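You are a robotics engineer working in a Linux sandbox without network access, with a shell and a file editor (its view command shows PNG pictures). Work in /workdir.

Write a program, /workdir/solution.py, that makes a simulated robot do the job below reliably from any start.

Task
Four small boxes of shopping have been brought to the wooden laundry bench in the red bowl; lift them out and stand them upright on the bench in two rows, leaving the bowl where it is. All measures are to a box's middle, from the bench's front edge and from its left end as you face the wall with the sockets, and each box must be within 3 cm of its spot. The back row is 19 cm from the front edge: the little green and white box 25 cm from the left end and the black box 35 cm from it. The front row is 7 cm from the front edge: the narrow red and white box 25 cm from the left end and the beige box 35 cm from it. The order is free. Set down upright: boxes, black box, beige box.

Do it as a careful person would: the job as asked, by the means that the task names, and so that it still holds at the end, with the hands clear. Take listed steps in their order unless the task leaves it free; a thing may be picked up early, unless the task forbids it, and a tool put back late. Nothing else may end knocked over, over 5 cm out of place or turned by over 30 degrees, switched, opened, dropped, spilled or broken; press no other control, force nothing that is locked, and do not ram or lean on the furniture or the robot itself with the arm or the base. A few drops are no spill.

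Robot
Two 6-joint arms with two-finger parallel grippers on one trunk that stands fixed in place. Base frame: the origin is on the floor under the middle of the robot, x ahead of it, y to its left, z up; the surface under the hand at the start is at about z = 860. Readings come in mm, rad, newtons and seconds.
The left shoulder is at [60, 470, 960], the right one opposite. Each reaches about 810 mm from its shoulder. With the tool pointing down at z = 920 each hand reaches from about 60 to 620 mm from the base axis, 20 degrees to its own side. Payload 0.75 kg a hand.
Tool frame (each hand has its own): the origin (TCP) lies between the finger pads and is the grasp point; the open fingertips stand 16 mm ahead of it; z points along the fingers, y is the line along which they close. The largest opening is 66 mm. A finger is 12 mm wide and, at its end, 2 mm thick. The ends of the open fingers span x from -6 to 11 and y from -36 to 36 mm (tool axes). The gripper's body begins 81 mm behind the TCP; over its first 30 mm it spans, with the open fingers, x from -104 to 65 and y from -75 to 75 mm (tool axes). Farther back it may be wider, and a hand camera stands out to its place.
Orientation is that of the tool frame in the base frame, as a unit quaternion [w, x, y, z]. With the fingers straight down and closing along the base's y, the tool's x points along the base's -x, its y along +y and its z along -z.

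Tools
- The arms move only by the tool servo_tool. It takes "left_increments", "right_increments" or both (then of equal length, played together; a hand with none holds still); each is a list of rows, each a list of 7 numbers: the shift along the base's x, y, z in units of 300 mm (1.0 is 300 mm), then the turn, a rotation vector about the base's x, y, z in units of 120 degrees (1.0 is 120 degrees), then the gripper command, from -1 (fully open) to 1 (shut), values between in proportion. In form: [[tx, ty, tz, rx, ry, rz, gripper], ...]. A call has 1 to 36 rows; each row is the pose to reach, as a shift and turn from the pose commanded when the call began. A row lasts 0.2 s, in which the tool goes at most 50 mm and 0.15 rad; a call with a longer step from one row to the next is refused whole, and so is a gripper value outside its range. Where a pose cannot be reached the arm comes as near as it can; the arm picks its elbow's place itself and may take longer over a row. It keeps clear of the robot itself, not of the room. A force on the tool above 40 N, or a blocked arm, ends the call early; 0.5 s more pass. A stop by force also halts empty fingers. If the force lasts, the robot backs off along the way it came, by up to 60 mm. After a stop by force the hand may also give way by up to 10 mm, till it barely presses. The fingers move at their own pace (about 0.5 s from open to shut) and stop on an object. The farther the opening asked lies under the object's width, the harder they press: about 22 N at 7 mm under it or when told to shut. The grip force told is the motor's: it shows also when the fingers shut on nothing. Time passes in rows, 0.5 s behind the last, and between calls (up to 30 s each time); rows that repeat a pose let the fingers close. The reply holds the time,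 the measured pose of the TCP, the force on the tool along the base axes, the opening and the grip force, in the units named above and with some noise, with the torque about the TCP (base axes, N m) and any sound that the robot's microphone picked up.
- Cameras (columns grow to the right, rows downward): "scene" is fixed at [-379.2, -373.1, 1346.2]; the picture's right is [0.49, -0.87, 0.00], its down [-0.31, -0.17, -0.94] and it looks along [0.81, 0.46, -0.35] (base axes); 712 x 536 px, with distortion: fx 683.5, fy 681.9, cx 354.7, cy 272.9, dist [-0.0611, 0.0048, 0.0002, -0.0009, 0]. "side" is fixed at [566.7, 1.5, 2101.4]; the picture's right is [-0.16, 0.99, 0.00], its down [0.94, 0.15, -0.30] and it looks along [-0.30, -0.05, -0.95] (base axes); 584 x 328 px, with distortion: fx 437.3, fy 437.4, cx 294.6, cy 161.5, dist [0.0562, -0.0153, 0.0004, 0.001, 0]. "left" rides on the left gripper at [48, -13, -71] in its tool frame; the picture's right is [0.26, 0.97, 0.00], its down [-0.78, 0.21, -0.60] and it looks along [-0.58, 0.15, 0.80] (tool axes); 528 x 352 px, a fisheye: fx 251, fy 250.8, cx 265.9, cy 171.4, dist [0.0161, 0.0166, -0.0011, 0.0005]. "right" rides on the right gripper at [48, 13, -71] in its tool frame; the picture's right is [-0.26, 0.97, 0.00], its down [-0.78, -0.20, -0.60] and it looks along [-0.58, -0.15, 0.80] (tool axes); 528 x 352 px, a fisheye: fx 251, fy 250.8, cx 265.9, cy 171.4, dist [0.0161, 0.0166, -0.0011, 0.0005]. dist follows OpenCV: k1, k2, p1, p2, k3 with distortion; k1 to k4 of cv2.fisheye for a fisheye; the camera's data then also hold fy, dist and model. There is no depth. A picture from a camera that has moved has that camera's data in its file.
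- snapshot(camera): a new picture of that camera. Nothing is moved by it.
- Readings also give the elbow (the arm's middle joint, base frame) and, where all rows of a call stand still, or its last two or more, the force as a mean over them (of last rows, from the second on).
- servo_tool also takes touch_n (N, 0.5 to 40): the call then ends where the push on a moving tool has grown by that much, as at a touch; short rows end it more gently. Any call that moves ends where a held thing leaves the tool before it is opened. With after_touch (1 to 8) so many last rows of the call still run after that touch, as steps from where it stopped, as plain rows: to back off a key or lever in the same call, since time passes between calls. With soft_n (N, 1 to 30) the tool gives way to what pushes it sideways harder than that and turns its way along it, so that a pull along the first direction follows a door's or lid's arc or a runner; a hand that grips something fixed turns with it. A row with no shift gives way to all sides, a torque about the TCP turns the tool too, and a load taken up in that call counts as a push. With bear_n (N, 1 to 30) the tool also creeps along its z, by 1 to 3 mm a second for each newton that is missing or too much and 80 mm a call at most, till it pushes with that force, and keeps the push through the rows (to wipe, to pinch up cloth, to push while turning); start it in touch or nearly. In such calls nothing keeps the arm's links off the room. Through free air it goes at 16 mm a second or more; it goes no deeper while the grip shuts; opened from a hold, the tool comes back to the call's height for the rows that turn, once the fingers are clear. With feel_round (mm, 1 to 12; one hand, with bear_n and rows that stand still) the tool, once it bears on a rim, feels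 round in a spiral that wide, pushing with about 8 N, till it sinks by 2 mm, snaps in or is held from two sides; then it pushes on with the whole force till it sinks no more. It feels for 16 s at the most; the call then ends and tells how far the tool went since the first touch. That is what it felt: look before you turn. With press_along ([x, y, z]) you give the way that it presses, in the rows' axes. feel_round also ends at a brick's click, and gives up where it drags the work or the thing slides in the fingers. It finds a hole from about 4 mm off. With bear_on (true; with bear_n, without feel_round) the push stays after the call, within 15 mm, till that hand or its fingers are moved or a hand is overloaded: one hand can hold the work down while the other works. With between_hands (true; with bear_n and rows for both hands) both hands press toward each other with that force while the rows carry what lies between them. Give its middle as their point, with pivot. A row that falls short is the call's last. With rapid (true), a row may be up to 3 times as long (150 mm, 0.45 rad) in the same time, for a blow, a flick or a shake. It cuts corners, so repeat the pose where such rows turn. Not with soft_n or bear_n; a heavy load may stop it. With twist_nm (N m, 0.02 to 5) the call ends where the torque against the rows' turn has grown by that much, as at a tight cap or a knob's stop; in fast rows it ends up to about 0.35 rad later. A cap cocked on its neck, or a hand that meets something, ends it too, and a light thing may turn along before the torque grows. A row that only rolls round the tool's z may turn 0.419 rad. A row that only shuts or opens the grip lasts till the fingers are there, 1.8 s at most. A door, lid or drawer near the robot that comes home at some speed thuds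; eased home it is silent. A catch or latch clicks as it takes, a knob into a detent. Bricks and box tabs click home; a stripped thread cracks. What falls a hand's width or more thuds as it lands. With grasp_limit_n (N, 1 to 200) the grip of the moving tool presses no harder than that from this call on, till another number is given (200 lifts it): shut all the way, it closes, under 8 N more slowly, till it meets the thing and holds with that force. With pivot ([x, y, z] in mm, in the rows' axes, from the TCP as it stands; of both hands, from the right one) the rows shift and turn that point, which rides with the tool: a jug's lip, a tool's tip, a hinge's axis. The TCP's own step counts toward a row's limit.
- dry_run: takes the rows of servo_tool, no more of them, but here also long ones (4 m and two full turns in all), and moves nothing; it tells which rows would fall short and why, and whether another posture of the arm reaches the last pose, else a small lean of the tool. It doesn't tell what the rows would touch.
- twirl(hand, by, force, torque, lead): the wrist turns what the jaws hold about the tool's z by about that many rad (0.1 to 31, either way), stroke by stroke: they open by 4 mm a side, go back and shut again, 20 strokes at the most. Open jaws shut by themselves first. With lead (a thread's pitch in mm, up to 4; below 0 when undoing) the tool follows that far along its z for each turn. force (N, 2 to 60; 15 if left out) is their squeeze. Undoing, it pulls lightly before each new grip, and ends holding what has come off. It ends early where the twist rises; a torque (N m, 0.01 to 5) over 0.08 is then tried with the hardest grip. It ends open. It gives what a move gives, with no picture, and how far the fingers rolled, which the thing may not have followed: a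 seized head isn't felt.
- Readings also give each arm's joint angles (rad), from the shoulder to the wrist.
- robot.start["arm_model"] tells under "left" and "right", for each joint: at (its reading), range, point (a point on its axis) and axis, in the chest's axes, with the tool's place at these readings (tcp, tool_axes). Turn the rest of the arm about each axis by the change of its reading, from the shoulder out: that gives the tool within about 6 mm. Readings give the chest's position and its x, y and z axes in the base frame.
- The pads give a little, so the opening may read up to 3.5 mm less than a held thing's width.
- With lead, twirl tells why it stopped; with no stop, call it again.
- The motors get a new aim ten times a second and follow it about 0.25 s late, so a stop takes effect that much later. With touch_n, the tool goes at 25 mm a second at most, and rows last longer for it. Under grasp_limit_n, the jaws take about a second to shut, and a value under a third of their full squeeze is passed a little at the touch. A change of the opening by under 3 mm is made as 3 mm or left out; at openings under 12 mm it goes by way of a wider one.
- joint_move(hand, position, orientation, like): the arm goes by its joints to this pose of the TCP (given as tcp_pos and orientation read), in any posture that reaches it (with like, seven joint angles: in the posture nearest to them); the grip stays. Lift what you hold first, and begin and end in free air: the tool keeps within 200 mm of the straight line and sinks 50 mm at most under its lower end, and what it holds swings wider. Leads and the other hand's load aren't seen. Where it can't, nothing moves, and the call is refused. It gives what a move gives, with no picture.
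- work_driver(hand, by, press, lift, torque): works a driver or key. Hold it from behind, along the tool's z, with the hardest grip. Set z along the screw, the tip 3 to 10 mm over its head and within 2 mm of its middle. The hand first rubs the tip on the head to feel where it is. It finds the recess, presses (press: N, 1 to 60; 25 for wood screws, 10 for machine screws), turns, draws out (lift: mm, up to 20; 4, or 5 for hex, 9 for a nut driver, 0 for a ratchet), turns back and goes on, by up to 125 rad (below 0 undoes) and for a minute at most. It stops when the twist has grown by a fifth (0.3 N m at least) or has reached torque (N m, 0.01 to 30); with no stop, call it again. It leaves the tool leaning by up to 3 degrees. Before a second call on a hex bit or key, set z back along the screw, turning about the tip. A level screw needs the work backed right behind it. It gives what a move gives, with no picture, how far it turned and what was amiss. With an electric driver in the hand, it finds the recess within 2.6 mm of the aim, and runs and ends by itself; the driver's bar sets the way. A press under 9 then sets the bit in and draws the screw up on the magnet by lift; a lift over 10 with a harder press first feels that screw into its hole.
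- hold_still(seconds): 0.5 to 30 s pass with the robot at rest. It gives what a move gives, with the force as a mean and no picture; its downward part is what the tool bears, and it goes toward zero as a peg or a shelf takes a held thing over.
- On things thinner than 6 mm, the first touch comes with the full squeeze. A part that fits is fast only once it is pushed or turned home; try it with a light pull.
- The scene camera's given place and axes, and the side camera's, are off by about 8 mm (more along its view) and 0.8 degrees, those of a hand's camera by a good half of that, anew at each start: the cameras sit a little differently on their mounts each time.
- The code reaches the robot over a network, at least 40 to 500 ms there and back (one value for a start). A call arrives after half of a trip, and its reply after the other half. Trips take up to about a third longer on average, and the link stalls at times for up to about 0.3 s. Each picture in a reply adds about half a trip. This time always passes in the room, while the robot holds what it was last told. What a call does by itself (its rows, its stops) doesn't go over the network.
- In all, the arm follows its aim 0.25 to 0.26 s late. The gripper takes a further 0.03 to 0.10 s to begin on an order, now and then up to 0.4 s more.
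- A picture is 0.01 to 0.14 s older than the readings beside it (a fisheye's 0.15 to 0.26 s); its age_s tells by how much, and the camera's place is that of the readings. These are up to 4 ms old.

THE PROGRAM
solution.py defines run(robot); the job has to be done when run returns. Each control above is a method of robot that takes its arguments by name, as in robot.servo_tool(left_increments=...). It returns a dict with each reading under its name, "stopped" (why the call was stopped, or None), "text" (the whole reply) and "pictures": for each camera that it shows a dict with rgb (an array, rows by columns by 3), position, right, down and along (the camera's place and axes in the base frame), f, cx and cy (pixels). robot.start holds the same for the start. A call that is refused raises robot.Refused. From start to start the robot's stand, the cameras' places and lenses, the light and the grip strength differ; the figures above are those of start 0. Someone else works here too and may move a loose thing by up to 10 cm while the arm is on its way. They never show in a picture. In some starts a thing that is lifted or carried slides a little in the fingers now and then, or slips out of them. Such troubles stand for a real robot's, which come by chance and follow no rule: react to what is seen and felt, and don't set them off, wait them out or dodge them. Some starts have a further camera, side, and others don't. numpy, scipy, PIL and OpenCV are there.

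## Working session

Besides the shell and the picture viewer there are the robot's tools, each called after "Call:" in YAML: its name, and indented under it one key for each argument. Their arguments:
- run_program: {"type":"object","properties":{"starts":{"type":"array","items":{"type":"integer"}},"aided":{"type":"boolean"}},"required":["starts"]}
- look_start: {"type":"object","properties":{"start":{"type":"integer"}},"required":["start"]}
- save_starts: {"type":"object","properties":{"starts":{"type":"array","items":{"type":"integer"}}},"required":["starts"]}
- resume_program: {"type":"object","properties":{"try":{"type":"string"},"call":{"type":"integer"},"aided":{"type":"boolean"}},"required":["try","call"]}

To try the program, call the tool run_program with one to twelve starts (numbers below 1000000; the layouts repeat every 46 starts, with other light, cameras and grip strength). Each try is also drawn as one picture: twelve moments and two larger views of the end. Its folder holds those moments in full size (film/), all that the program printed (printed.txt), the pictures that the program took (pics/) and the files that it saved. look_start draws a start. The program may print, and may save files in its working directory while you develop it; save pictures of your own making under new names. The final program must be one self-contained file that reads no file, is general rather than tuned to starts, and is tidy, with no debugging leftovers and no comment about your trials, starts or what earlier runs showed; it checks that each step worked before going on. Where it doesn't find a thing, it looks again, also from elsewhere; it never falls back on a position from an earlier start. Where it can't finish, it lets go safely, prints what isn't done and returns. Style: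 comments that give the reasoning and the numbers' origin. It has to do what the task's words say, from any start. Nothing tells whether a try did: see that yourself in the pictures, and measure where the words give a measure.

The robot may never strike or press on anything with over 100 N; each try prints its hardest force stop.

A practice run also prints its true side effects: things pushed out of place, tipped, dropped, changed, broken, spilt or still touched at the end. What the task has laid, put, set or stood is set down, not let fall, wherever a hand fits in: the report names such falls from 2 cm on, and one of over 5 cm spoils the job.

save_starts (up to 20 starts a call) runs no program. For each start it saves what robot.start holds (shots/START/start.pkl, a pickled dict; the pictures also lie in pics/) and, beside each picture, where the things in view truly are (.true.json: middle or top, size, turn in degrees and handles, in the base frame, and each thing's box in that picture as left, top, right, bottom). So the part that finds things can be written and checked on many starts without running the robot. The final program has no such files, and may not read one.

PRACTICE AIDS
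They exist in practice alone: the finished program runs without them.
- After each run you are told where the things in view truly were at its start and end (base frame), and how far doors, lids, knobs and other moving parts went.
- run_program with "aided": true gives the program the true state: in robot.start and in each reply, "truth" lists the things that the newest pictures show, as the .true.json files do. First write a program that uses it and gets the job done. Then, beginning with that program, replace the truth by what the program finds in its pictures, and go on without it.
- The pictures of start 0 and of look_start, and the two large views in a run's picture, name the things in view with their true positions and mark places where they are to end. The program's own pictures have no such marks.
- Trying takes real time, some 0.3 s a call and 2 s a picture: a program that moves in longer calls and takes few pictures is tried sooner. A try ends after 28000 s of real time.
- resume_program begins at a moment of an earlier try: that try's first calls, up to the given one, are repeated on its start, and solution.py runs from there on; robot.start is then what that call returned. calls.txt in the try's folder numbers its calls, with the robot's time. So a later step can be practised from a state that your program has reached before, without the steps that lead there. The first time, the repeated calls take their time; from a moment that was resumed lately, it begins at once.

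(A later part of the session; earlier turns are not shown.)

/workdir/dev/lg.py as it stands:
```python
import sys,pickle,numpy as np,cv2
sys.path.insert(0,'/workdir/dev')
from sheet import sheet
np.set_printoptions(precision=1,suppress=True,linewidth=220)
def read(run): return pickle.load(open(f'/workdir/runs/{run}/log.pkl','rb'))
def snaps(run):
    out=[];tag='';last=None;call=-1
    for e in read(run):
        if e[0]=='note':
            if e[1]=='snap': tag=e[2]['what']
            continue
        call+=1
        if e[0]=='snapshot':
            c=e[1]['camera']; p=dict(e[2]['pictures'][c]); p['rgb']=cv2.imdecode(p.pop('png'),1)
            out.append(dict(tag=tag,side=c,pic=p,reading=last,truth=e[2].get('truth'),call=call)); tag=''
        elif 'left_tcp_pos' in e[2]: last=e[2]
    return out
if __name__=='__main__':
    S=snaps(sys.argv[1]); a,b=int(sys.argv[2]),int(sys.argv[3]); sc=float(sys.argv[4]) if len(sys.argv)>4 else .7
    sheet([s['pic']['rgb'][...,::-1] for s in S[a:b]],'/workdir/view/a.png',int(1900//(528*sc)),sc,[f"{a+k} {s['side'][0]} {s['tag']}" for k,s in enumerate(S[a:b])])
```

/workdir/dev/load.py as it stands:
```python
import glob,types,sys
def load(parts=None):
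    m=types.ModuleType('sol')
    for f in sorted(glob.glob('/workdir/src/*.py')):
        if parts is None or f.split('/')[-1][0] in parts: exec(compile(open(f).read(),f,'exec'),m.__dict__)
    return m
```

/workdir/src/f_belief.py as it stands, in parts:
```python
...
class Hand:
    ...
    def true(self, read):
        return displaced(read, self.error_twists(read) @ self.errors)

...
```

Call:
run_program:
  starts: [100,101,102,103,104,105]

```text
start 100: the program ran to its end; ended at 465 s after 198 calls; force stops 0; side effects: none; picture: runs/011_start100/film.png
truly, at the start (base frame, mm): laces box middle [315.0, -110.0, 924.0], turned -90.0 degrees; floss box middle [405.0, -110.0, 899.0], turned -90.0 degrees; black dye box middle [405.0, -200.0, 914.0], turned -90.0 degrees; plasters box middle [315.0, -200.0, 914.0], turned -90.0 degrees; washing up bowl middle [360.0, -200.0, 935.0], turned 0.0 degrees; comb middle [520.0, 20.0, 862.0], turned -90.0 degrees; toothbrush middle [620.0, -193.0, 869.0], turned 180.0 degrees; folded glasses middle [570.0, 240.0, 881.0], turned -90.0 degrees; wristwatch middle [620.0, 70.0, 865.0], turned -90.0 degrees
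truly, at the end (base frame, mm): laces box middle [271.0, 133.0, 920.0], turned 180.0 degrees; laundry bench top [441.0, -520.0, 860.0], turned -90.0 degrees; floss box middle [391.0, 130.0, 895.0], turned 90.0 degrees; black dye box middle [389.0, 29.0, 910.0], turned -90.0 degrees; plasters box middle [270.0, 30.0, 910.0], turned -90.0 degrees; washing up bowl middle [360.0, -200.0, 935.0], turned 0.0 degrees; rechargeable battery middle [565.0, -390.0, 885.0], turned -90.0 degrees; rechargeable battery middle [580.0, -430.0, 885.0], turned -90.0 degrees; rechargeable battery middle [580.0, -350.0, 885.0], turned -90.0 degrees; comb middle [520.0, 20.0, 862.0], turned -90.0 degrees; handkerchief middle [554.0, -565.0, 861.0], its own corners [[469.0, -476.0, 862.0], [465.0, -639.0, 862.0], [629.0, -649.0, 861.0], [634.0, -484.0, 862.0]], 100% lying open; folded glasses middle [570.0, 240.0, 881.0], turned -90.0 degrees; electric toothbrush head middle [675.0, -625.0, 1065.0], turned to -0.0 degrees (shut 0.0, open 360.0); wristwatch middle [620.0, 70.0, 865.0], turned -90.0 degrees; toothbrush middle [620.0, -193.0, 869.0], turned 180.0 degrees
truly, parts that move: laundry bench left top drawer slides from 0 (shut) to 390 (open) mm: 0 at the start, 0 to 0 on the way, 0 at the end; bathroom door handle turns from 0 (shut) to 40 (open) degrees: -0 at the start, -0 to -0 on the way, -0 at the end; door latch bolt slides from 0 (shut) to 9 (open) mm: -0 at the start, -0 to -0 on the way, -0 at the end; bathroom door turns from 0 (shut) to 100 (open) degrees: 92 at the start, 92 to 92 on the way, 92 at the end; ultraviolet steriliser start button slides from 0 (shut) to 3 (open) mm: -0 at the start, -0 to -0 on the way, -0 at the end; battery charger contact lid turns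 from 0 (shut) to 160 (open) degrees: -0 at the start, -0 to -0 on the way, -0 at the end; ultraviolet steriliser lid turns from 0 (shut) to 100 (open) degrees: -0 at the start, -0 to -0 on the way, -0 at the end; ultrasonic cleaner start button slides from 0 (shut) to 3 (open) mm: -0 at the start, -0 to -0 on the way, -0 at the end
All four boxes stand on their spots.

start 101: the program ran to its end; ended at 345 s after 149 calls; force stops 0; side effects: none; picture: runs/011_start101/film.png
truly, at the start (base frame, mm): laces box middle [315.0, -160.0, 924.0], turned -90.0 degrees; laundry bench top [441.0, -570.0, 860.0], turned -90.0 degrees; floss box middle [405.0, -160.0, 899.0], turned -90.0 degrees; black dye box middle [405.0, -250.0, 914.0], turned -90.0 degrees; plasters box middle [315.0, -250.0, 914.0], turned -90.0 degrees; washing up bowl middle [360.0, -250.0, 935.0], turned 0.0 degrees; comb middle [520.0, -30.0, 862.0], turned -90.0 degrees; folded glasses middle [570.0, 190.0, 881.0], turned -90.0 degrees; wristwatch middle [620.0, 20.0, 865.0], turned -90.0 degrees; toothbrush middle [620.0, -243.0, 869.0], turned 180.0 degrees; laundry bench left top drawer middle [399.0, 25.0, 659.0], slid to 0.0 (shut 0.0, open 390.0); ultraviolet steriliser start button middle [707.0, -240.0, 900.0], slid to -0.0 (shut 0.0, open 3.0)
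truly, at the end (base frame, mm): laces box middle [275.0, 83.0, 920.0], turned 179.0 degrees; floss box middle [391.0, 79.0, 895.0], turned 90.0 degrees; black dye box middle [395.0, -21.0, 910.0], turned -90.0 degrees; plasters box middle [274.0, -19.0, 910.0], turned -90.0 degrees; washing up bowl middle [360.0, -250.0, 935.0], turned 0.0 degrees; rechargeable battery middle [565.0, -440.0, 885.0], turned -90.0 degrees; rechargeable battery middle [580.0, -480.0, 885.0], turned -90.0 degrees; comb middle [520.0, -30.0, 862.0], turned -90.0 degrees; handkerchief middle [554.0, -615.0, 861.0], its own corners [[469.0, -526.0, 862.0], [465.0, -689.0, 862.0], [629.0, -699.0, 861.0], [634.0, -534.0, 862.0]], 100% lying open; folded glasses middle [570.0, 190.0, 881.0], turned -90.0 degrees; toothbrush middle [620.0, -243.0, 869.0], turned 180.0 degrees; wristwatch middle [620.0, 20.0, 865.0], turned -90.0 degrees; electric toothbrush head middle [675.0, -675.0, 1065.0], turned to -0.0 degrees (shut 0.0, open 360.0)
truly, parts that move: laundry bench left top drawer slides from 0 (shut) to 390 (open) mm: 0 at the start, 0 to 0 on the way, 0 at the end; ultraviolet steriliser start button slides from 0 (shut) to 3 (open) mm: -0 at the start, -0 to -0 on the way, -0 at the end; bathroom door handle turns from 0 (shut) to 40 (open) degrees: -0 at the start, -0 to -0 on the way, -0 at the end; door latch bolt slides from 0 (shut) to 9 (open) mm: -0 at the start, -0 to -0 on the way, -0 at the end; bathroom door turns from 0 (shut) to 100 (open) degrees: 92 at the start, 92 to 92 on the way, 92 at the end; battery charger contact lid turns from 0 (shut) to 160 (open) degrees: -0 at the start, -0 to -0 on the way, -0 at the end; ultraviolet steriliser lid turns from 0 (shut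) to 100 (open) degrees: -0 at the start, -0 to -0 on the way, -0 at the end; ultrasonic cleaner start button slides from 0 (shut) to 3 (open) mm: -0 at the start, -0 to -0 on the way, -0 at the end
All four boxes stand on their spots.

start 102: the program ran to its end; ended at 560 s after 222 calls; force stops 0; side effects: none; picture: runs/011_start102/film.png
truly, at the start (base frame, mm): laces box middle [315.0, -60.0, 924.0], turned -90.0 degrees; laundry bench top [441.0, -470.0, 860.0], turned -90.0 degrees; floss box middle [405.0, -60.0, 899.0], turned -90.0 degrees; black dye box middle [405.0, -150.0, 914.0], turned -90.0 degrees; plasters box middle [315.0, -150.0, 914.0], turned -90.0 degrees; washing up bowl middle [360.0, -150.0, 935.0], turned 0.0 degrees; comb middle [520.0, 70.0, 862.0], turned -90.0 degrees; folded glasses middle [570.0, 290.0, 881.0], turned -90.0 degrees; mouth guard middle [530.0, -120.0, 865.0], turned -90.0 degrees; wristwatch middle [620.0, 120.0, 865.0], turned -90.0 degrees; laundry bench left top drawer middle [399.0, 125.0, 659.0], slid to 0.0 (shut 0.0, open 390.0); rechargeable battery middle [565.0, -340.0, 885.0], turned -90.0 degrees; ultrasonic cleaner start button middle [712.0, 200.0, 915.0], slid to -0.0 (shut 0.0, open 3.0); sponge middle [642.0, 371.0, 876.0]
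truly, at the end (base frame, mm): laces box middle [272.0, 183.0, 920.0], turned 180.0 degrees; laundry bench top [441.0, -470.0, 860.0], turned -90.0 degrees; floss box middle [393.0, 178.0, 895.0], turned 91.0 degrees; black dye box middle [391.0, 77.0, 910.0], turned -90.0 degrees; plasters box middle [271.0, 76.0, 910.0], turned -90.0 degrees; washing up bowl middle [360.0, -150.0, 935.0], turned 0.0 degrees; comb middle [520.0, 70.0, 862.0], turned -90.0 degrees; rechargeable battery middle [565.0, -340.0, 885.0], turned -90.0 degrees; rechargeable battery middle [580.0, -380.0, 885.0], turned -90.0 degrees; handkerchief middle [554.0, -515.0, 861.0], its own corners [[469.0, -426.0, 862.0], [465.0, -589.0, 862.0], [629.0, -599.0, 861.0], [634.0, -434.0, 862.0]], 100% lying open; rechargeable battery middle [580.0, -300.0, 885.0], turned -90.0 degrees; folded glasses middle [570.0, 290.0, 881.0], turned -90.0 degrees; wristwatch middle [620.0, 120.0, 865.0], turned -90.0 degrees; electric toothbrush head middle [676.0, -575.0, 1065.0], turned to -0.0 degrees (shut 0.0, open 360.0); mouth guard middle [530.0, -120.0, 865.0], turned -90.0 degrees; electric toothbrush middle [685.0, -575.0, 965.0], turned -90.0 degrees
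truly, parts that move: laundry bench left top drawer slides from 0 (shut) to 390 (open) mm: 0 at the start, 0 to 0 on the way, 0 at the end; ultrasonic cleaner start button slides from 0 (shut) to 3 (open) mm: -0 at the start, -0 to -0 on the way, -0 at the end; bathroom door handle turns from 0 (shut) to 40 (open) degrees: -0 at the start, -0 to -0 on the way, -0 at the end; bathroom door turns from 0 (shut) to 100 (open) degrees: 92 at the start, 92 to 92 on the way, 92 at the end; ultraviolet steriliser start button slides from 0 (shut) to 3 (open) mm: -0 at the start, -0 to -0 on the way, -0 at the end; battery charger contact lid turns from 0 (shut) to 160 (open) degrees: -0 at the start, -0 to -0 on the way, -0 at the end; ultraviolet steriliser lid turns from 0 (shut) to 100 (open) degrees: -0 at the start, -0 to -0 on the way, -0 at the end; electric toothbrush head turns from 0 (shut) to 360 (open) degrees: -0 at the start, -0 to -0 on the way, -0 at the end
All four boxes stand on their spots.

start 103: the program ran to its end; ended at 396 s after 173 calls; force stops 0; side effects: none; picture: runs/011_start103/film.png
truly, at the start (base frame, mm): laces box middle [315.0, -110.0, 924.0], turned -90.0 degrees; laundry bench top [441.0, -520.0, 860.0], turned -90.0 degrees; floss box middle [405.0, -110.0, 899.0], turned -90.0 degrees; black dye box middle [405.0, -200.0, 914.0], turned -90.0 degrees; plasters box middle [315.0, -200.0, 914.0], turned -90.0 degrees; washing up bowl middle [360.0, -200.0, 935.0], turned 0.0 degrees; comb middle [520.0, 20.0, 862.0], turned -90.0 degrees; folded glasses middle [570.0, 240.0, 881.0], turned -90.0 degrees; rechargeable battery middle [580.0, -350.0, 885.0], turned -90.0 degrees; wristwatch middle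 [620.0, 70.0, 865.0], turned -90.0 degrees; rechargeable battery middle [565.0, -390.0, 885.0], turned -90.0 degrees; toothbrush middle [620.0, -192.0, 869.0], turned -180.0 degrees; laundry bench left top drawer middle [399.0, 75.0, 659.0], slid to 0.0 (shut 0.0, open 390.0)
truly, at the end (base frame, mm): laces box middle [266.0, 129.0, 920.0], turned -91.0 degrees; laundry bench top [441.0, -520.0, 860.0], turned -90.0 degrees; floss box middle [390.0, 128.0, 895.0], turned 90.0 degrees; black dye box middle [388.0, 29.0, 910.0], turned -90.0 degrees; plasters box middle [269.0, 30.0, 910.0], turned -91.0 degrees; washing up bowl middle [360.0, -200.0, 935.0], turned 0.0 degrees; rechargeable battery middle [565.0, -390.0, 885.0], turned -90.0 degrees; rechargeable battery middle [580.0, -430.0, 885.0], turned -90.0 degrees; rechargeable battery middle [580.0, -350.0, 885.0], turned -90.0 degrees; comb middle [520.0, 20.0, 862.0], turned -90.0 degrees; handkerchief middle [554.0, -565.0, 861.0], its own corners [[469.0, -476.0, 862.0], [465.0, -639.0, 862.0], [629.0, -649.0, 861.0], [634.0, -484.0, 862.0]], 100% lying open; folded glasses middle [570.0, 240.0, 881.0], turned -90.0 degrees; electric toothbrush head middle [676.0, -625.0, 1065.0], turned to -0.0 degrees (shut 0.0, open 360.0); wristwatch middle [620.0, 70.0, 865.0], turned -90.0 degrees
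truly, parts that move: laundry bench left top drawer slides from 0 (shut) to 390 (open) mm: 0 at the start, 0 to 0 on the way, 0 at the end; bathroom door handle turns from 0 (shut) to 40 (open) degrees: -0 at the start, -0 to -0 on the way, -0 at the end; bathroom door turns from 0 (shut) to 100 (open) degrees: 92 at the start, 92 to 92 on the way, 92 at the end; ultraviolet steriliser start button slides from 0 (shut) to 3 (open) mm: -0 at the start, -0 to -0 on the way, -0 at the end; door latch bolt slides from 0 (shut) to 9 (open) mm: -0 at the start, -0 to -0 on the way, -0 at the end; electric toothbrush head turns from 0 (shut) to 360 (open) degrees: -0 at the start, -0 to -0 on the way, -0 at the end; ultrasonic cleaner start button slides from 0 (shut) to 3 (open) mm: -0 at the start, -0 to -0 on the way, -0 at the end; ultrasonic cleaner lid turns from 0 (shut) to 100 (open) degrees: -0 at the start, -0 to -0 on the way, -0 at the end
All four boxes stand on their spots.

start 104: the program ran to its end; ended at 400 s after 174 calls; force stops 0; side effects: none; picture: runs/011_start104/film.png
truly, at the start (base frame, mm): laces box middle [315.0, -160.0, 924.0], turned -90.0 degrees; laundry bench top [441.0, -570.0, 860.0], turned -90.0 degrees; floss box middle [405.0, -160.0, 899.0], turned -90.0 degrees; black dye box middle [405.0, -250.0, 914.0], turned -90.0 degrees; plasters box middle [315.0, -250.0, 914.0], turned -90.0 degrees; washing up bowl middle [360.0, -250.0, 935.0], turned 0.0 degrees; comb middle [520.0, -30.0, 862.0], turned -90.0 degrees; folded glasses middle [570.0, 190.0, 881.0], turned -90.0 degrees; wristwatch middle [620.0, 20.0, 865.0], turned -90.0 degrees; toothbrush middle [620.0, -242.0, 869.0], turned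 -180.0 degrees; laundry bench left top drawer middle [399.0, 25.0, 659.0], slid to 0.0 (shut 0.0, open 390.0)
truly, at the end (base frame, mm): laces box middle [268.0, 77.0, 920.0], turned -180.0 degrees; laundry bench top [441.0, -570.0, 860.0], turned -90.0 degrees; floss box middle [388.0, 76.0, 895.0], turned 90.0 degrees; black dye box middle [390.0, -23.0, 910.0], turned -89.0 degrees; plasters box middle [271.0, -22.0, 910.0], turned -90.0 degrees; washing up bowl middle [360.0, -250.0, 935.0], turned 0.0 degrees; rechargeable battery middle [565.0, -440.0, 885.0], turned -90.0 degrees; rechargeable battery middle [580.0, -480.0, 885.0], turned -90.0 degrees; comb middle [520.0, -30.0, 862.0], turned -90.0 degrees; folded glasses middle [570.0, 190.0, 881.0], turned -90.0 degrees; handkerchief middle [554.0, -615.0, 861.0], its own corners [[469.0, -526.0, 862.0], [465.0, -689.0, 862.0], [629.0, -699.0, 861.0], [634.0, -534.0, 862.0]], 100% lying open; toothbrush middle [620.0, -242.0, 869.0], turned -180.0 degrees; wristwatch middle [620.0, 20.0, 865.0], turned -90.0 degrees
truly, parts that move: laundry bench left top drawer slides from 0 (shut) to 390 (open) mm: 0 at the start, 0 to 0 on the way, 0 at the end; bathroom door handle turns from 0 (shut) to 40 (open) degrees: -0 at the start, -0 to -0 on the way, -0 at the end; door latch bolt slides from 0 (shut) to 9 (open) mm: -0 at the start, -0 to -0 on the way, -0 at the end; bathroom door turns from 0 (shut) to 100 (open) degrees: 92 at the start, 92 to 92 on the way, 92 at the end; ultraviolet steriliser start button slides from 0 (shut) to 3 (open) mm: -0 at the start, -0 to -0 on the way, -0 at the end; ultraviolet steriliser lid turns from 0 (shut) to 100 (open) degrees: -0 at the start, -0 to -0 on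 the way, -0 at the end; battery charger contact lid turns from 0 (shut) to 160 (open) degrees: -0 at the start, -0 to -0 on the way, -0 at the end; ultrasonic cleaner start button slides from 0 (shut) to 3 (open) mm: -0 at the start, -0 to -0 on the way, -0 at the end
Trying again: a box slipped out of the right hand.
All four boxes stand on their spots.

start 105: the program ran to its end; ended at 523 s after 222 calls; force stops 0; side effects: none; picture: runs/011_start105/film.png
truly, at the start (base frame, mm): laces box middle [315.0, -60.0, 924.0], turned -90.0 degrees; floss box middle [405.0, -60.0, 899.0], turned -90.0 degrees; black dye box middle [405.0, -150.0, 914.0], turned -90.0 degrees; plasters box middle [315.0, -150.0, 914.0], turned -90.0 degrees; washing up bowl middle [360.0, -150.0, 935.0], turned 0.0 degrees; comb middle [520.0, 70.0, 862.0], turned -90.0 degrees; folded glasses middle [570.0, 290.0, 881.0], turned -90.0 degrees; toothbrush middle [620.0, -143.0, 869.0], turned 180.0 degrees; wristwatch middle [620.0, 120.0, 865.0], turned -90.0 degrees
truly, at the end (base frame, mm): laces box middle [273.0, 181.0, 920.0], turned -180.0 degrees; laundry bench top [441.0, -470.0, 860.0], turned -90.0 degrees; floss box middle [393.0, 179.0, 895.0], turned 91.0 degrees; black dye box middle [394.0, 79.0, 910.0], turned -90.0 degrees; plasters box middle [271.0, 76.0, 910.0], turned -90.0 degrees; washing up bowl middle [360.0, -150.0, 935.0], turned 0.0 degrees; comb middle [520.0, 70.0, 862.0], turned -90.0 degrees; rechargeable battery middle [565.0, -340.0, 885.0], turned -90.0 degrees; rechargeable battery middle [580.0, -380.0, 885.0], turned -90.0 degrees; handkerchief middle [554.0, -515.0, 861.0], its own corners [[469.0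, -426.0, 862.0], [465.0, -589.0, 862.0], [629.0, -599.0, 861.0], [634.0, -434.0, 862.0]], 100% lying open; folded glasses middle [570.0, 290.0, 881.0], turned -90.0 degrees; rechargeable battery middle [580.0, -300.0, 885.0], turned -90.0 degrees; wristwatch middle [620.0, 120.0, 865.0], turned -90.0 degrees; electric toothbrush head middle [675.0, -575.0, 1065.0], turned to -0.0 degrees (shut 0.0, open 360.0); bobbin middle [550.0, -680.0, 866.0], turned -90.0 degrees; ultrasonic cleaner start button middle [712.0, 200.0, 915.0], slid to -0.0 (shut 0.0, open 3.0)
truly, parts that move: bathroom door handle turns from 0 (shut) to 40 (open) degrees: -0 at the start, -0 to -0 on the way, -0 at the end; electric toothbrush head turns from 0 (shut) to 360 (open) degrees: -0 at the start, -0 to -0 on the way, -0 at the end; bathroom door turns from 0 (shut) to 100 (open) degrees: 92 at the start, 92 to 92 on the way, 92 at the end; ultraviolet steriliser start button slides from 0 (shut) to 3 (open) mm: -0 at the start, -0 to -0 on the way, -0 at the end; battery charger contact lid turns from 0 (shut) to 160 (open) degrees: -0 at the start, -0 to -0 on the way, -0 at the end; ultraviolet steriliser lid turns from 0 (shut) to 100 (open) degrees: -0 at the start, -0 to -0 on the way, -0 at the end; ultrasonic cleaner start button slides from 0 (shut) to 3 (open) mm: -0 at the start, -0 to -0 on the way, -0 at the end; ultrasonic cleaner lid turns from 0 (shut) to 100 (open) degrees: -0 at the start, -0 to -0 on the way, -0 at the end
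All four boxes stand on their spots.
```

View /workdir/runs/011_start104/film.png

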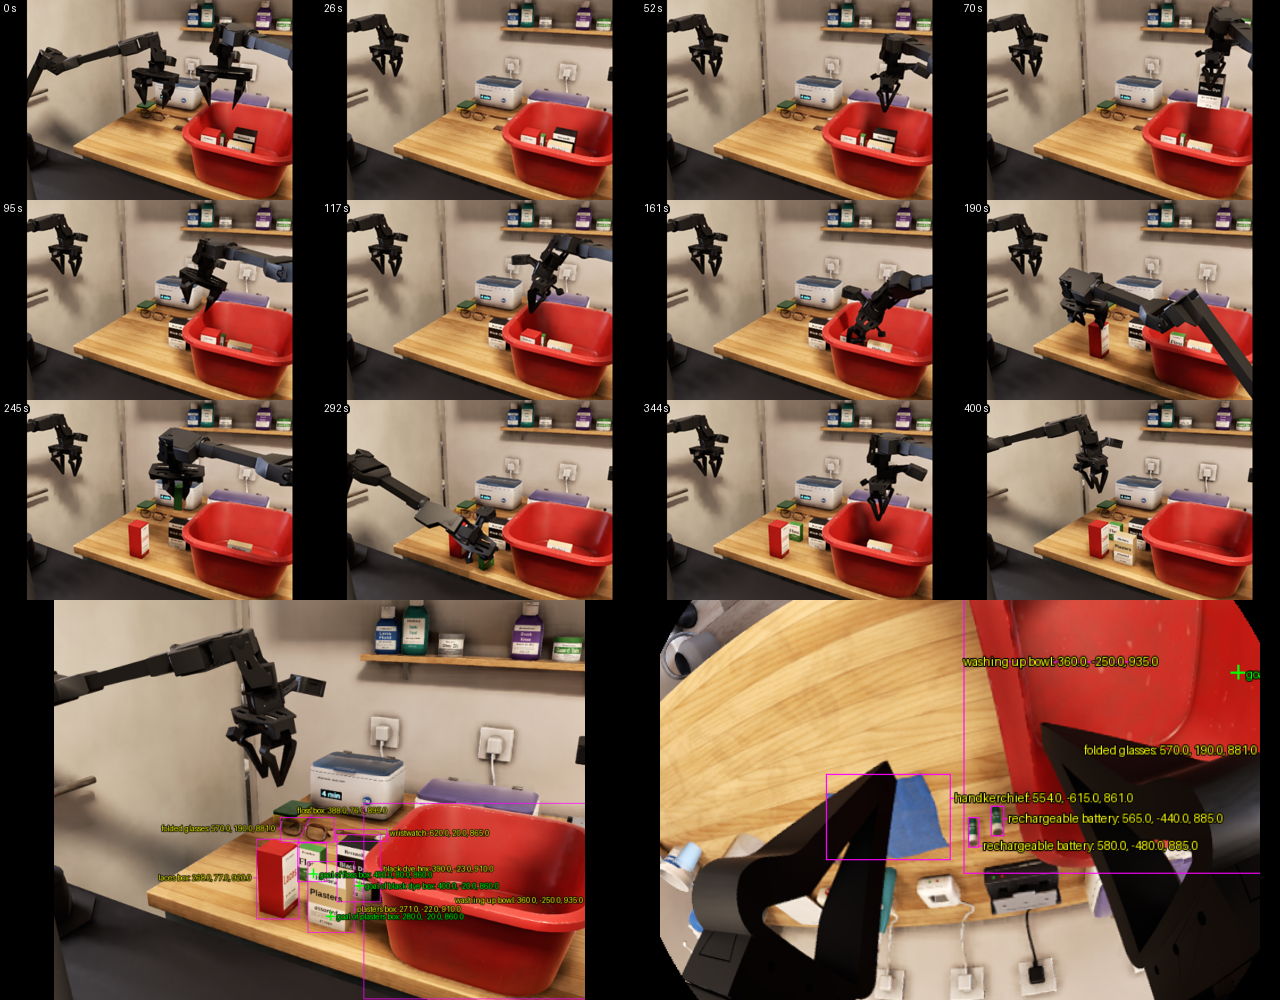

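```bash
cd /workdir; export OMP_NUM_THREADS=1; for s in 100 101 102 103 104 105; do echo == $s; python3 dev/show.py 011_start$s txrHL | cut -c1-170; done
```

```text
== 100
[18] t=43 black right room 16 [ 402. -198.  938.] y90 l5 -> [249.  60. 934.] y90 l5
[42] t=112 black left room 22 [251.  59. 923.] y-90 l15 -> [390.  31. 923.] y-90 l15
[67] t=158 red right room 22 [ 313. -112.  940.] y89 l10 -> [244.  45. 936.] y60 l10
[92] t=237 red left room 22 [244.  46. 936.] y-31 l15 -> [269. 129. 936.] y-90 l15
[117] t=288 green right room 14 [ 403. -112.  908.] y90 l25 -> [245.  -1. 904.] y-30 l25
[142] t=346 green left room 16 [245.  -2. 904.] y-31 l30 -> [390. 127. 904.] y-90 l30
[167] t=400 beige right room 15 [ 312. -202.  938.] y-91 l-0 -> [270.  28. 934.] y-90 l-0
end t=465 calls 198 pictures 59
== 101
[18] t=46 black right room 15 [ 403. -250.  938.] y-90 l-0 -> [391. -24. 934.] y-90 l-0
[42] t=93 red right room 14 [ 312. -162.  953.] y91 l30 -> [271.  76. 949.] y-0 l30
[67] t=142 green right room 16 [ 403. -162.  908.] y89 l25 -> [245. -49. 904.] y-30 l25
[92] t=218 green left room 16 [247. -50. 904.] y-31 l30 -> [390.  80. 904.] y-90 l30
  #33 hand w24.0 change [ 8.2 -0.1 13.2  0.1 -4.4 -0.1] tilt 4
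[118] t=277 beige right room 18 [ 314. -251.  938.] y-90 l5 -> [272. -21. 934.] y-90 l5
end t=344 calls 149 pictures 45
== 102
[18] t=45 black right room 12 [ 406. -149.  927.] y90 l20 -> [251. 122. 923.] y90 l20
[42] t=114 black left room 22 [252. 124. 923.] y-90 l15 -> [394.  78. 923.] y-90 l15
[67] t=170 red right room 21 [319. -62. 953.] y89 l25 -> [250. 109. 949.] y60 l25
[92] t=254 red left room 22 [249. 109. 936.] y-30 l15 -> [275. 179. 936.] y-90 l15
[117] t=308 green right room 11 [408. -62. 908.] y90 l30 -> [251.  63. 904.] y-15 l30
[142] t=370 green left room 22 [250.  62. 904.] y-15 l40 -> [396. 178. 904.] y-90 l40
[167] t=432 beige right room 14 [ 318. -152.  938.] y89 l15 -> [252.  94. 934.] y60 l15
[192] t=494 beige left room 18 [249.  95. 923.] y60 l-10 -> [276.  79. 923.] y90 l-10
end t=559 calls 222 pictures 66
== 103
[18] t=42 black right room 15 [ 404. -197.  938.] y92 l5 -> [246.  56. 934.] y89 l5
[42] t=111 black left room 22 [251.  55. 923.] y-90 l15 -> [390.  29. 923.] y-90 l15
[67] t=162 red right room 14 [ 315. -111.  953.] y91 l30 -> [268. 131. 949.] y90 l30
[93] t=215 green right room 15 [ 404. -109.  908.] y90 l25 -> [242.   1. 904.] y-30 l25
[117] t=273 green left room 13 [242.   2. 904.] y-31 l25 -> [388. 129. 904.] y-90 l25
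[142] t=329 beige right room 15 [ 316. -200.  938.] y-90 l-0 -> [269.  30. 934.] y-90 l-0
end t=396 calls 173 pictures 52
== 104
[18] t=43 black right room 15 [ 407. -247.  938.] y-89 l-0 -> [392. -23. 934.] y-89 l-0
[42] t=90 red right room 22 [ 314. -162.  953.] y90 l20 -> [271.  75. 949.] y91 l20
   !! call 56 stopped in row 11 (right hand): the held thing left the tool; the commanded pose is now th 
   ** [56] ('a box slipped out of the right hand',)
  #19 r survey<find_boxes: bowl[ 358. -249.] black[388. -24.] green[ 403. -160.] beige[ 313. -250.]  ['red']
  #20 r survey<find_boxes: bowl[ 358. -249.] bench[199. 326.] green[ 403. -160.] beige[ 313. -250.]  ['red']
  #21 r survey<find_boxes: bowl[ 357. -250.] bench[199. 326.] green[ 403. -160.] beige[ 313. -250.]  ['red']
      recover red true None tilt None high None err  up [0. 0. 1.] votes [1.45, 0.0, 0.11]
[63] t=133 red right room 13 [ 304. -163.  953.] y83 l30 -> [270.  76. 949.] y0 l30
[87] t=190 green right room 10 [ 403. -160.  908.] y90 l30 -> [245. -40. 904.] y-15 l30
[112] t=261 green left room 21 [246. -41. 904.] y-15 l40 -> [390.  76. 904.] y-90 l40
  #43 l survey<find_boxes: bench[204. 330.] black[392. -23.] red[270.  78.]  ['green']
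  #44 l survey<find_boxes: bench[203. 330.] black[392. -23.]  ['green']
  #45 l survey<find_boxes: bowl[ 359. -248.] black[392. -23.] red[270.  78.]  ['green']
      recover green true None tilt None high None err  up [0. 0. 1.] votes [0.72, 0.45, 0.13]
[143] t=330 beige right room 15 [ 315. -249.  938.] y-90 l5 -> [273. -21. 934.] y-90 l5
end t=399 calls 174 pictures 55
== 105
[18] t=42 black right room 14 [ 413. -153.  938.] y90 l15 -> [252.  93. 934.] y75 l15
[42] t=106 black left room 22 [250.  95. 923.] y-105 l15 -> [400.  79. 923.] y-90 l15
[67] t=157 red right room 21 [321. -64. 953.] y90 l25 -> [269. 109. 949.] y60 l25
[92] t=236 red left room 22 [267. 112. 936.] y-30 l15 -> [278. 178. 936.] y-90 l15
[117] t=287 green right room 11 [409. -64. 908.] y89 l30 -> [253.  62. 904.] y-15 l30
[142] t=344 green left room 22 [254.  61. 904.] y-15 l40 -> [398. 177. 904.] y-90 l40
[167] t=401 beige right room 14 [ 320. -154.  938.] y90 l15 -> [253.  93. 934.] y60 l15
[192] t=457 beige left room 20 [253.  94. 934.] y60 l-10 -> [278.  78. 934.] y90 l-10
end t=523 calls 222 pictures 66
```

```bash
cd /workdir && ls runs/011_start104 runs/011_start104/film | head -40; python3 -c "
import cv2
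im=cv2.imread('runs/011_start104/film.png'); c=im[820:960,150:600]; cv2.imwrite('view/a.png',cv2.resize(c,None,fx=3.5,fy=3.5,interpolation=cv2.INTER_CUBIC))"; grep -o '"name": "laundry bench top[^}]*' -r shots/0/pics/*.true.json | head -2; python3 - <<'E'
import json,glob
for f in glob.glob('/workdir/shots/0/pics/*scene*.true.json')+glob.glob('/workdir/shots/0/*scene*.true.json'):
    d=json.load(open(f))
    for t in (d if isinstance(d,list) else d.get('things',[])):
        if 'bench' in t['name'] or 'goal' in t['name']: print(t)
E
```

```text
runs/011_start104:
calls.txt
film
film.png
log.pkl
pics
printed.txt
solution.py

runs/011_start104/film:
00_0s.png
01_26s.png
02_52s.png
03_70s.png
04_95s.png
05_117s.png
06_161s.png
07_190s.png
08_245s.png
09_292s.png
10_344s.png
11_400s.png
{'name': 'laundry bench', 'top': [441.0, -570.0, 860.0], 'size': [1740.0, 440.0], 'yaw': -90.0}
{'name': 'laundry bench left top drawer', 'centre': [399.0, 25.0, 659.0], 'handles': [[198.0, 25.0, 749.0]], 'moves': 'slides', 'axis': [-1.0, 0.0, 0.0], 'now': 0.0, 'shut_open': [0.0, 390.0], 'box': [137, 397, 538, 552]}
```

View /workdir/view/a.png

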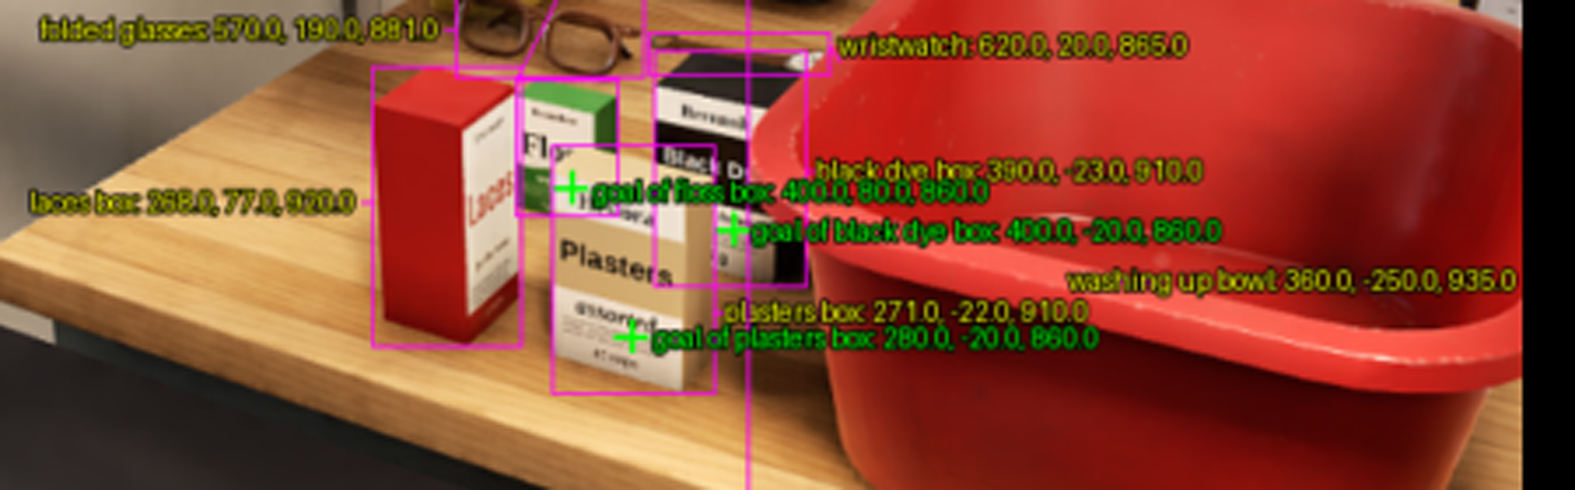

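```bash
cd /workdir && export OMP_NUM_THREADS=1; python3 dev/plantest.py black,red,beige,green > /tmp/p1.txt & python3 dev/plantest.py red,green,black,beige > /tmp/p2.txt; wait; cut -c1-130 /tmp/p1.txt /tmp/p2.txt
```

```text
d 0
   black right room 16.8 merit 14 [ 405. -250.  938.] yaw 90 lean 5 -> [261.  40. 934.] yaw 90 lean 5 depth 26 25.7s
   black left room 22.0 merit 22 [261.  40. 923.] yaw -90 lean 20 -> [391. -20. 923.] yaw -90 lean 20 depth 37 1.1s
   red right room 22.0 merit 21 [ 315. -160.  953.] yaw 90 lean 20 -> [271.  80. 949.] yaw 90 lean 20 depth 31 0.7s
   beige right room 15.7 merit 13 [ 315. -250.  938.] yaw -90 lean 5 -> [271. -20. 934.] yaw -90 lean 5 depth 26 0.9s
   green right room 11.3 merit 7 [ 405. -160.  908.] yaw 90 lean 35 -> [411. 115. 904.] yaw 60 lean 35 depth 26 10.6s
   green left room 21.8 merit 17 [411. 115. 904.] yaw -120 lean -5 -> [391.  80. 904.] yaw -90 lean -5 depth 26 1.2s
d 50
   black right room 16.8 merit 14 [ 405. -200.  938.] yaw -90 lean 5 -> [261.  15. 934.] yaw -90 lean 5 depth 26 23.8s
   black left room 21.5 merit 21 [261.  15. 923.] yaw -90 lean 15 -> [391.  30. 923.] yaw -90 lean 15 depth 37 0.8s
   red right room 13.8 merit 12 [ 315. -110.  953.] yaw 90 lean 30 -> [271. 130. 949.] yaw 90 lean 30 depth 31 0.6s
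   beige right room 15.0 merit 12 [ 315. -200.  938.] yaw -90 lean -0 -> [271.  30. 934.] yaw -90 lean -0 depth 26 0.7s
   green NONE
d 100
   black right room 15.3 merit 13 [ 405. -150.  938.] yaw 90 lean 15 -> [246.  95. 934.] yaw 75 lean 15 depth 26 17.0s
   black left room 22.0 merit 22 [246.  95. 923.] yaw -105 lean 15 -> [391.  80. 923.] yaw -90 lean 15 depth 37 0.8s
   red right room 20.6 merit 20 [315. -60. 953.] yaw 90 lean 25 -> [276. 110. 949.] yaw 60 lean 25 depth 31 34.7s
   red left room 22.0 merit 21 [276. 110. 936.] yaw -120 lean 15 -> [271. 180. 936.] yaw -90 lean 15 depth 44 1.8s
   beige right room 13.7 merit 14 [ 315. -150.  927.] yaw 90 lean 15 -> [246.  95. 923.] yaw 75 lean 15 depth 37 4.9s
   beige left room 20.3 merit 15 [246.  95. 934.] yaw 75 lean -10 -> [271.  80. 934.] yaw 90 lean -10 depth 26 0.6s
   green NONE
d 0
   red right room 22.0 merit 21 [ 315. -160.  953.] yaw 90 lean 20 -> [271.  80. 949.] yaw 90 lean 20 depth 31 0.7s
   green right room 13.2 merit -2 [ 405. -160.  924.] yaw 90 lean 5 -> [321.  10. 920.] yaw 90 lean 5 depth 10 37.8s
   green left room 22.0 merit 19 [321.  10. 904.] yaw 90 lean 5 -> [391.  80. 904.] yaw 90 lean 5 depth 26 0.8s
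   black right room 16.8 merit 14 [ 405. -250.  938.] yaw -90 lean 5 -> [351. -35. 934.] yaw -90 lean 5 depth 26 6.6s
   black left room 22.0 merit 22 [351. -35. 923.] yaw -90 lean 20 -> [391. -20. 923.] yaw -90 lean 20 depth 37 0.6s
   beige right room 15.7 merit 13 [ 315. -250.  938.] yaw -90 lean 5 -> [271. -20. 934.] yaw -90 lean 5 depth 26 0.9s
d 50
   red right room 13.8 merit 12 [ 315. -110.  953.] yaw 90 lean 30 -> [271. 130. 949.] yaw 90 lean 30 depth 31 0.6s
   green right room 13.2 merit -2 [ 405. -110.  924.] yaw 90 lean 5 -> [306.  45. 920.] yaw 75 lean 5 depth 10 33.3s
   green left room 18.3 merit 15 [306.  45. 904.] yaw 75 lean -0 -> [391. 130. 904.] yaw 90 lean -0 depth 26 0.6s
   black right room 16.8 merit 14 [ 405. -200.  938.] yaw -90 lean 5 -> [246.  15. 934.] yaw -75 lean 5 depth 26 6.6s
   black left room 22.0 merit 22 [246.  15. 923.] yaw -75 lean 15 -> [391.  30. 923.] yaw -90 lean 15 depth 37 0.7s
   beige right room 15.0 merit 12 [ 315. -200.  938.] yaw -90 lean -0 -> [271.  30. 934.] yaw -90 lean -0 depth 26 0.8s
d 100
   red right room 20.6 merit 20 [315. -60. 953.] yaw 90 lean 25 -> [276. 110. 949.] yaw 60 lean 25 depth 31 58.6s
   red left room 22.0 merit 21 [276. 110. 936.] yaw -120 lean 15 -> [271. 180. 936.] yaw -90 lean 15 depth 44 1.8s
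   green right room 9.7 merit -5 [405. -60. 924.] yaw 90 lean 10 -> [246.  95. 920.] yaw 60 lean 10 depth 10 23.9s
   green left room 18.7 merit 16 [246.  95. 904.] yaw 60 lean 5 -> [391. 180. 904.] yaw 90 lean 5 depth 26 0.6s
   black right room 13.0 merit 13 [ 405. -150.  927.] yaw 90 lean 15 -> [246.  95. 923.] yaw 75 lean 15 depth 37 7.7s
   black left room 20.3 merit 15 [246.  95. 934.] yaw 75 lean -10 -> [391.  80. 934.] yaw 90 lean -10 depth 26 0.6s
   beige right room 13.7 merit 14 [ 315. -150.  927.] yaw 90 lean 15 -> [246.  95. 923.] yaw 75 lean 15 depth 37 5.2s
   beige left room 20.3 merit 15 [246.  95. 934.] yaw 75 lean -10 -> [271.  80. 934.] yaw 90 lean -10 depth 26 0.6s
```

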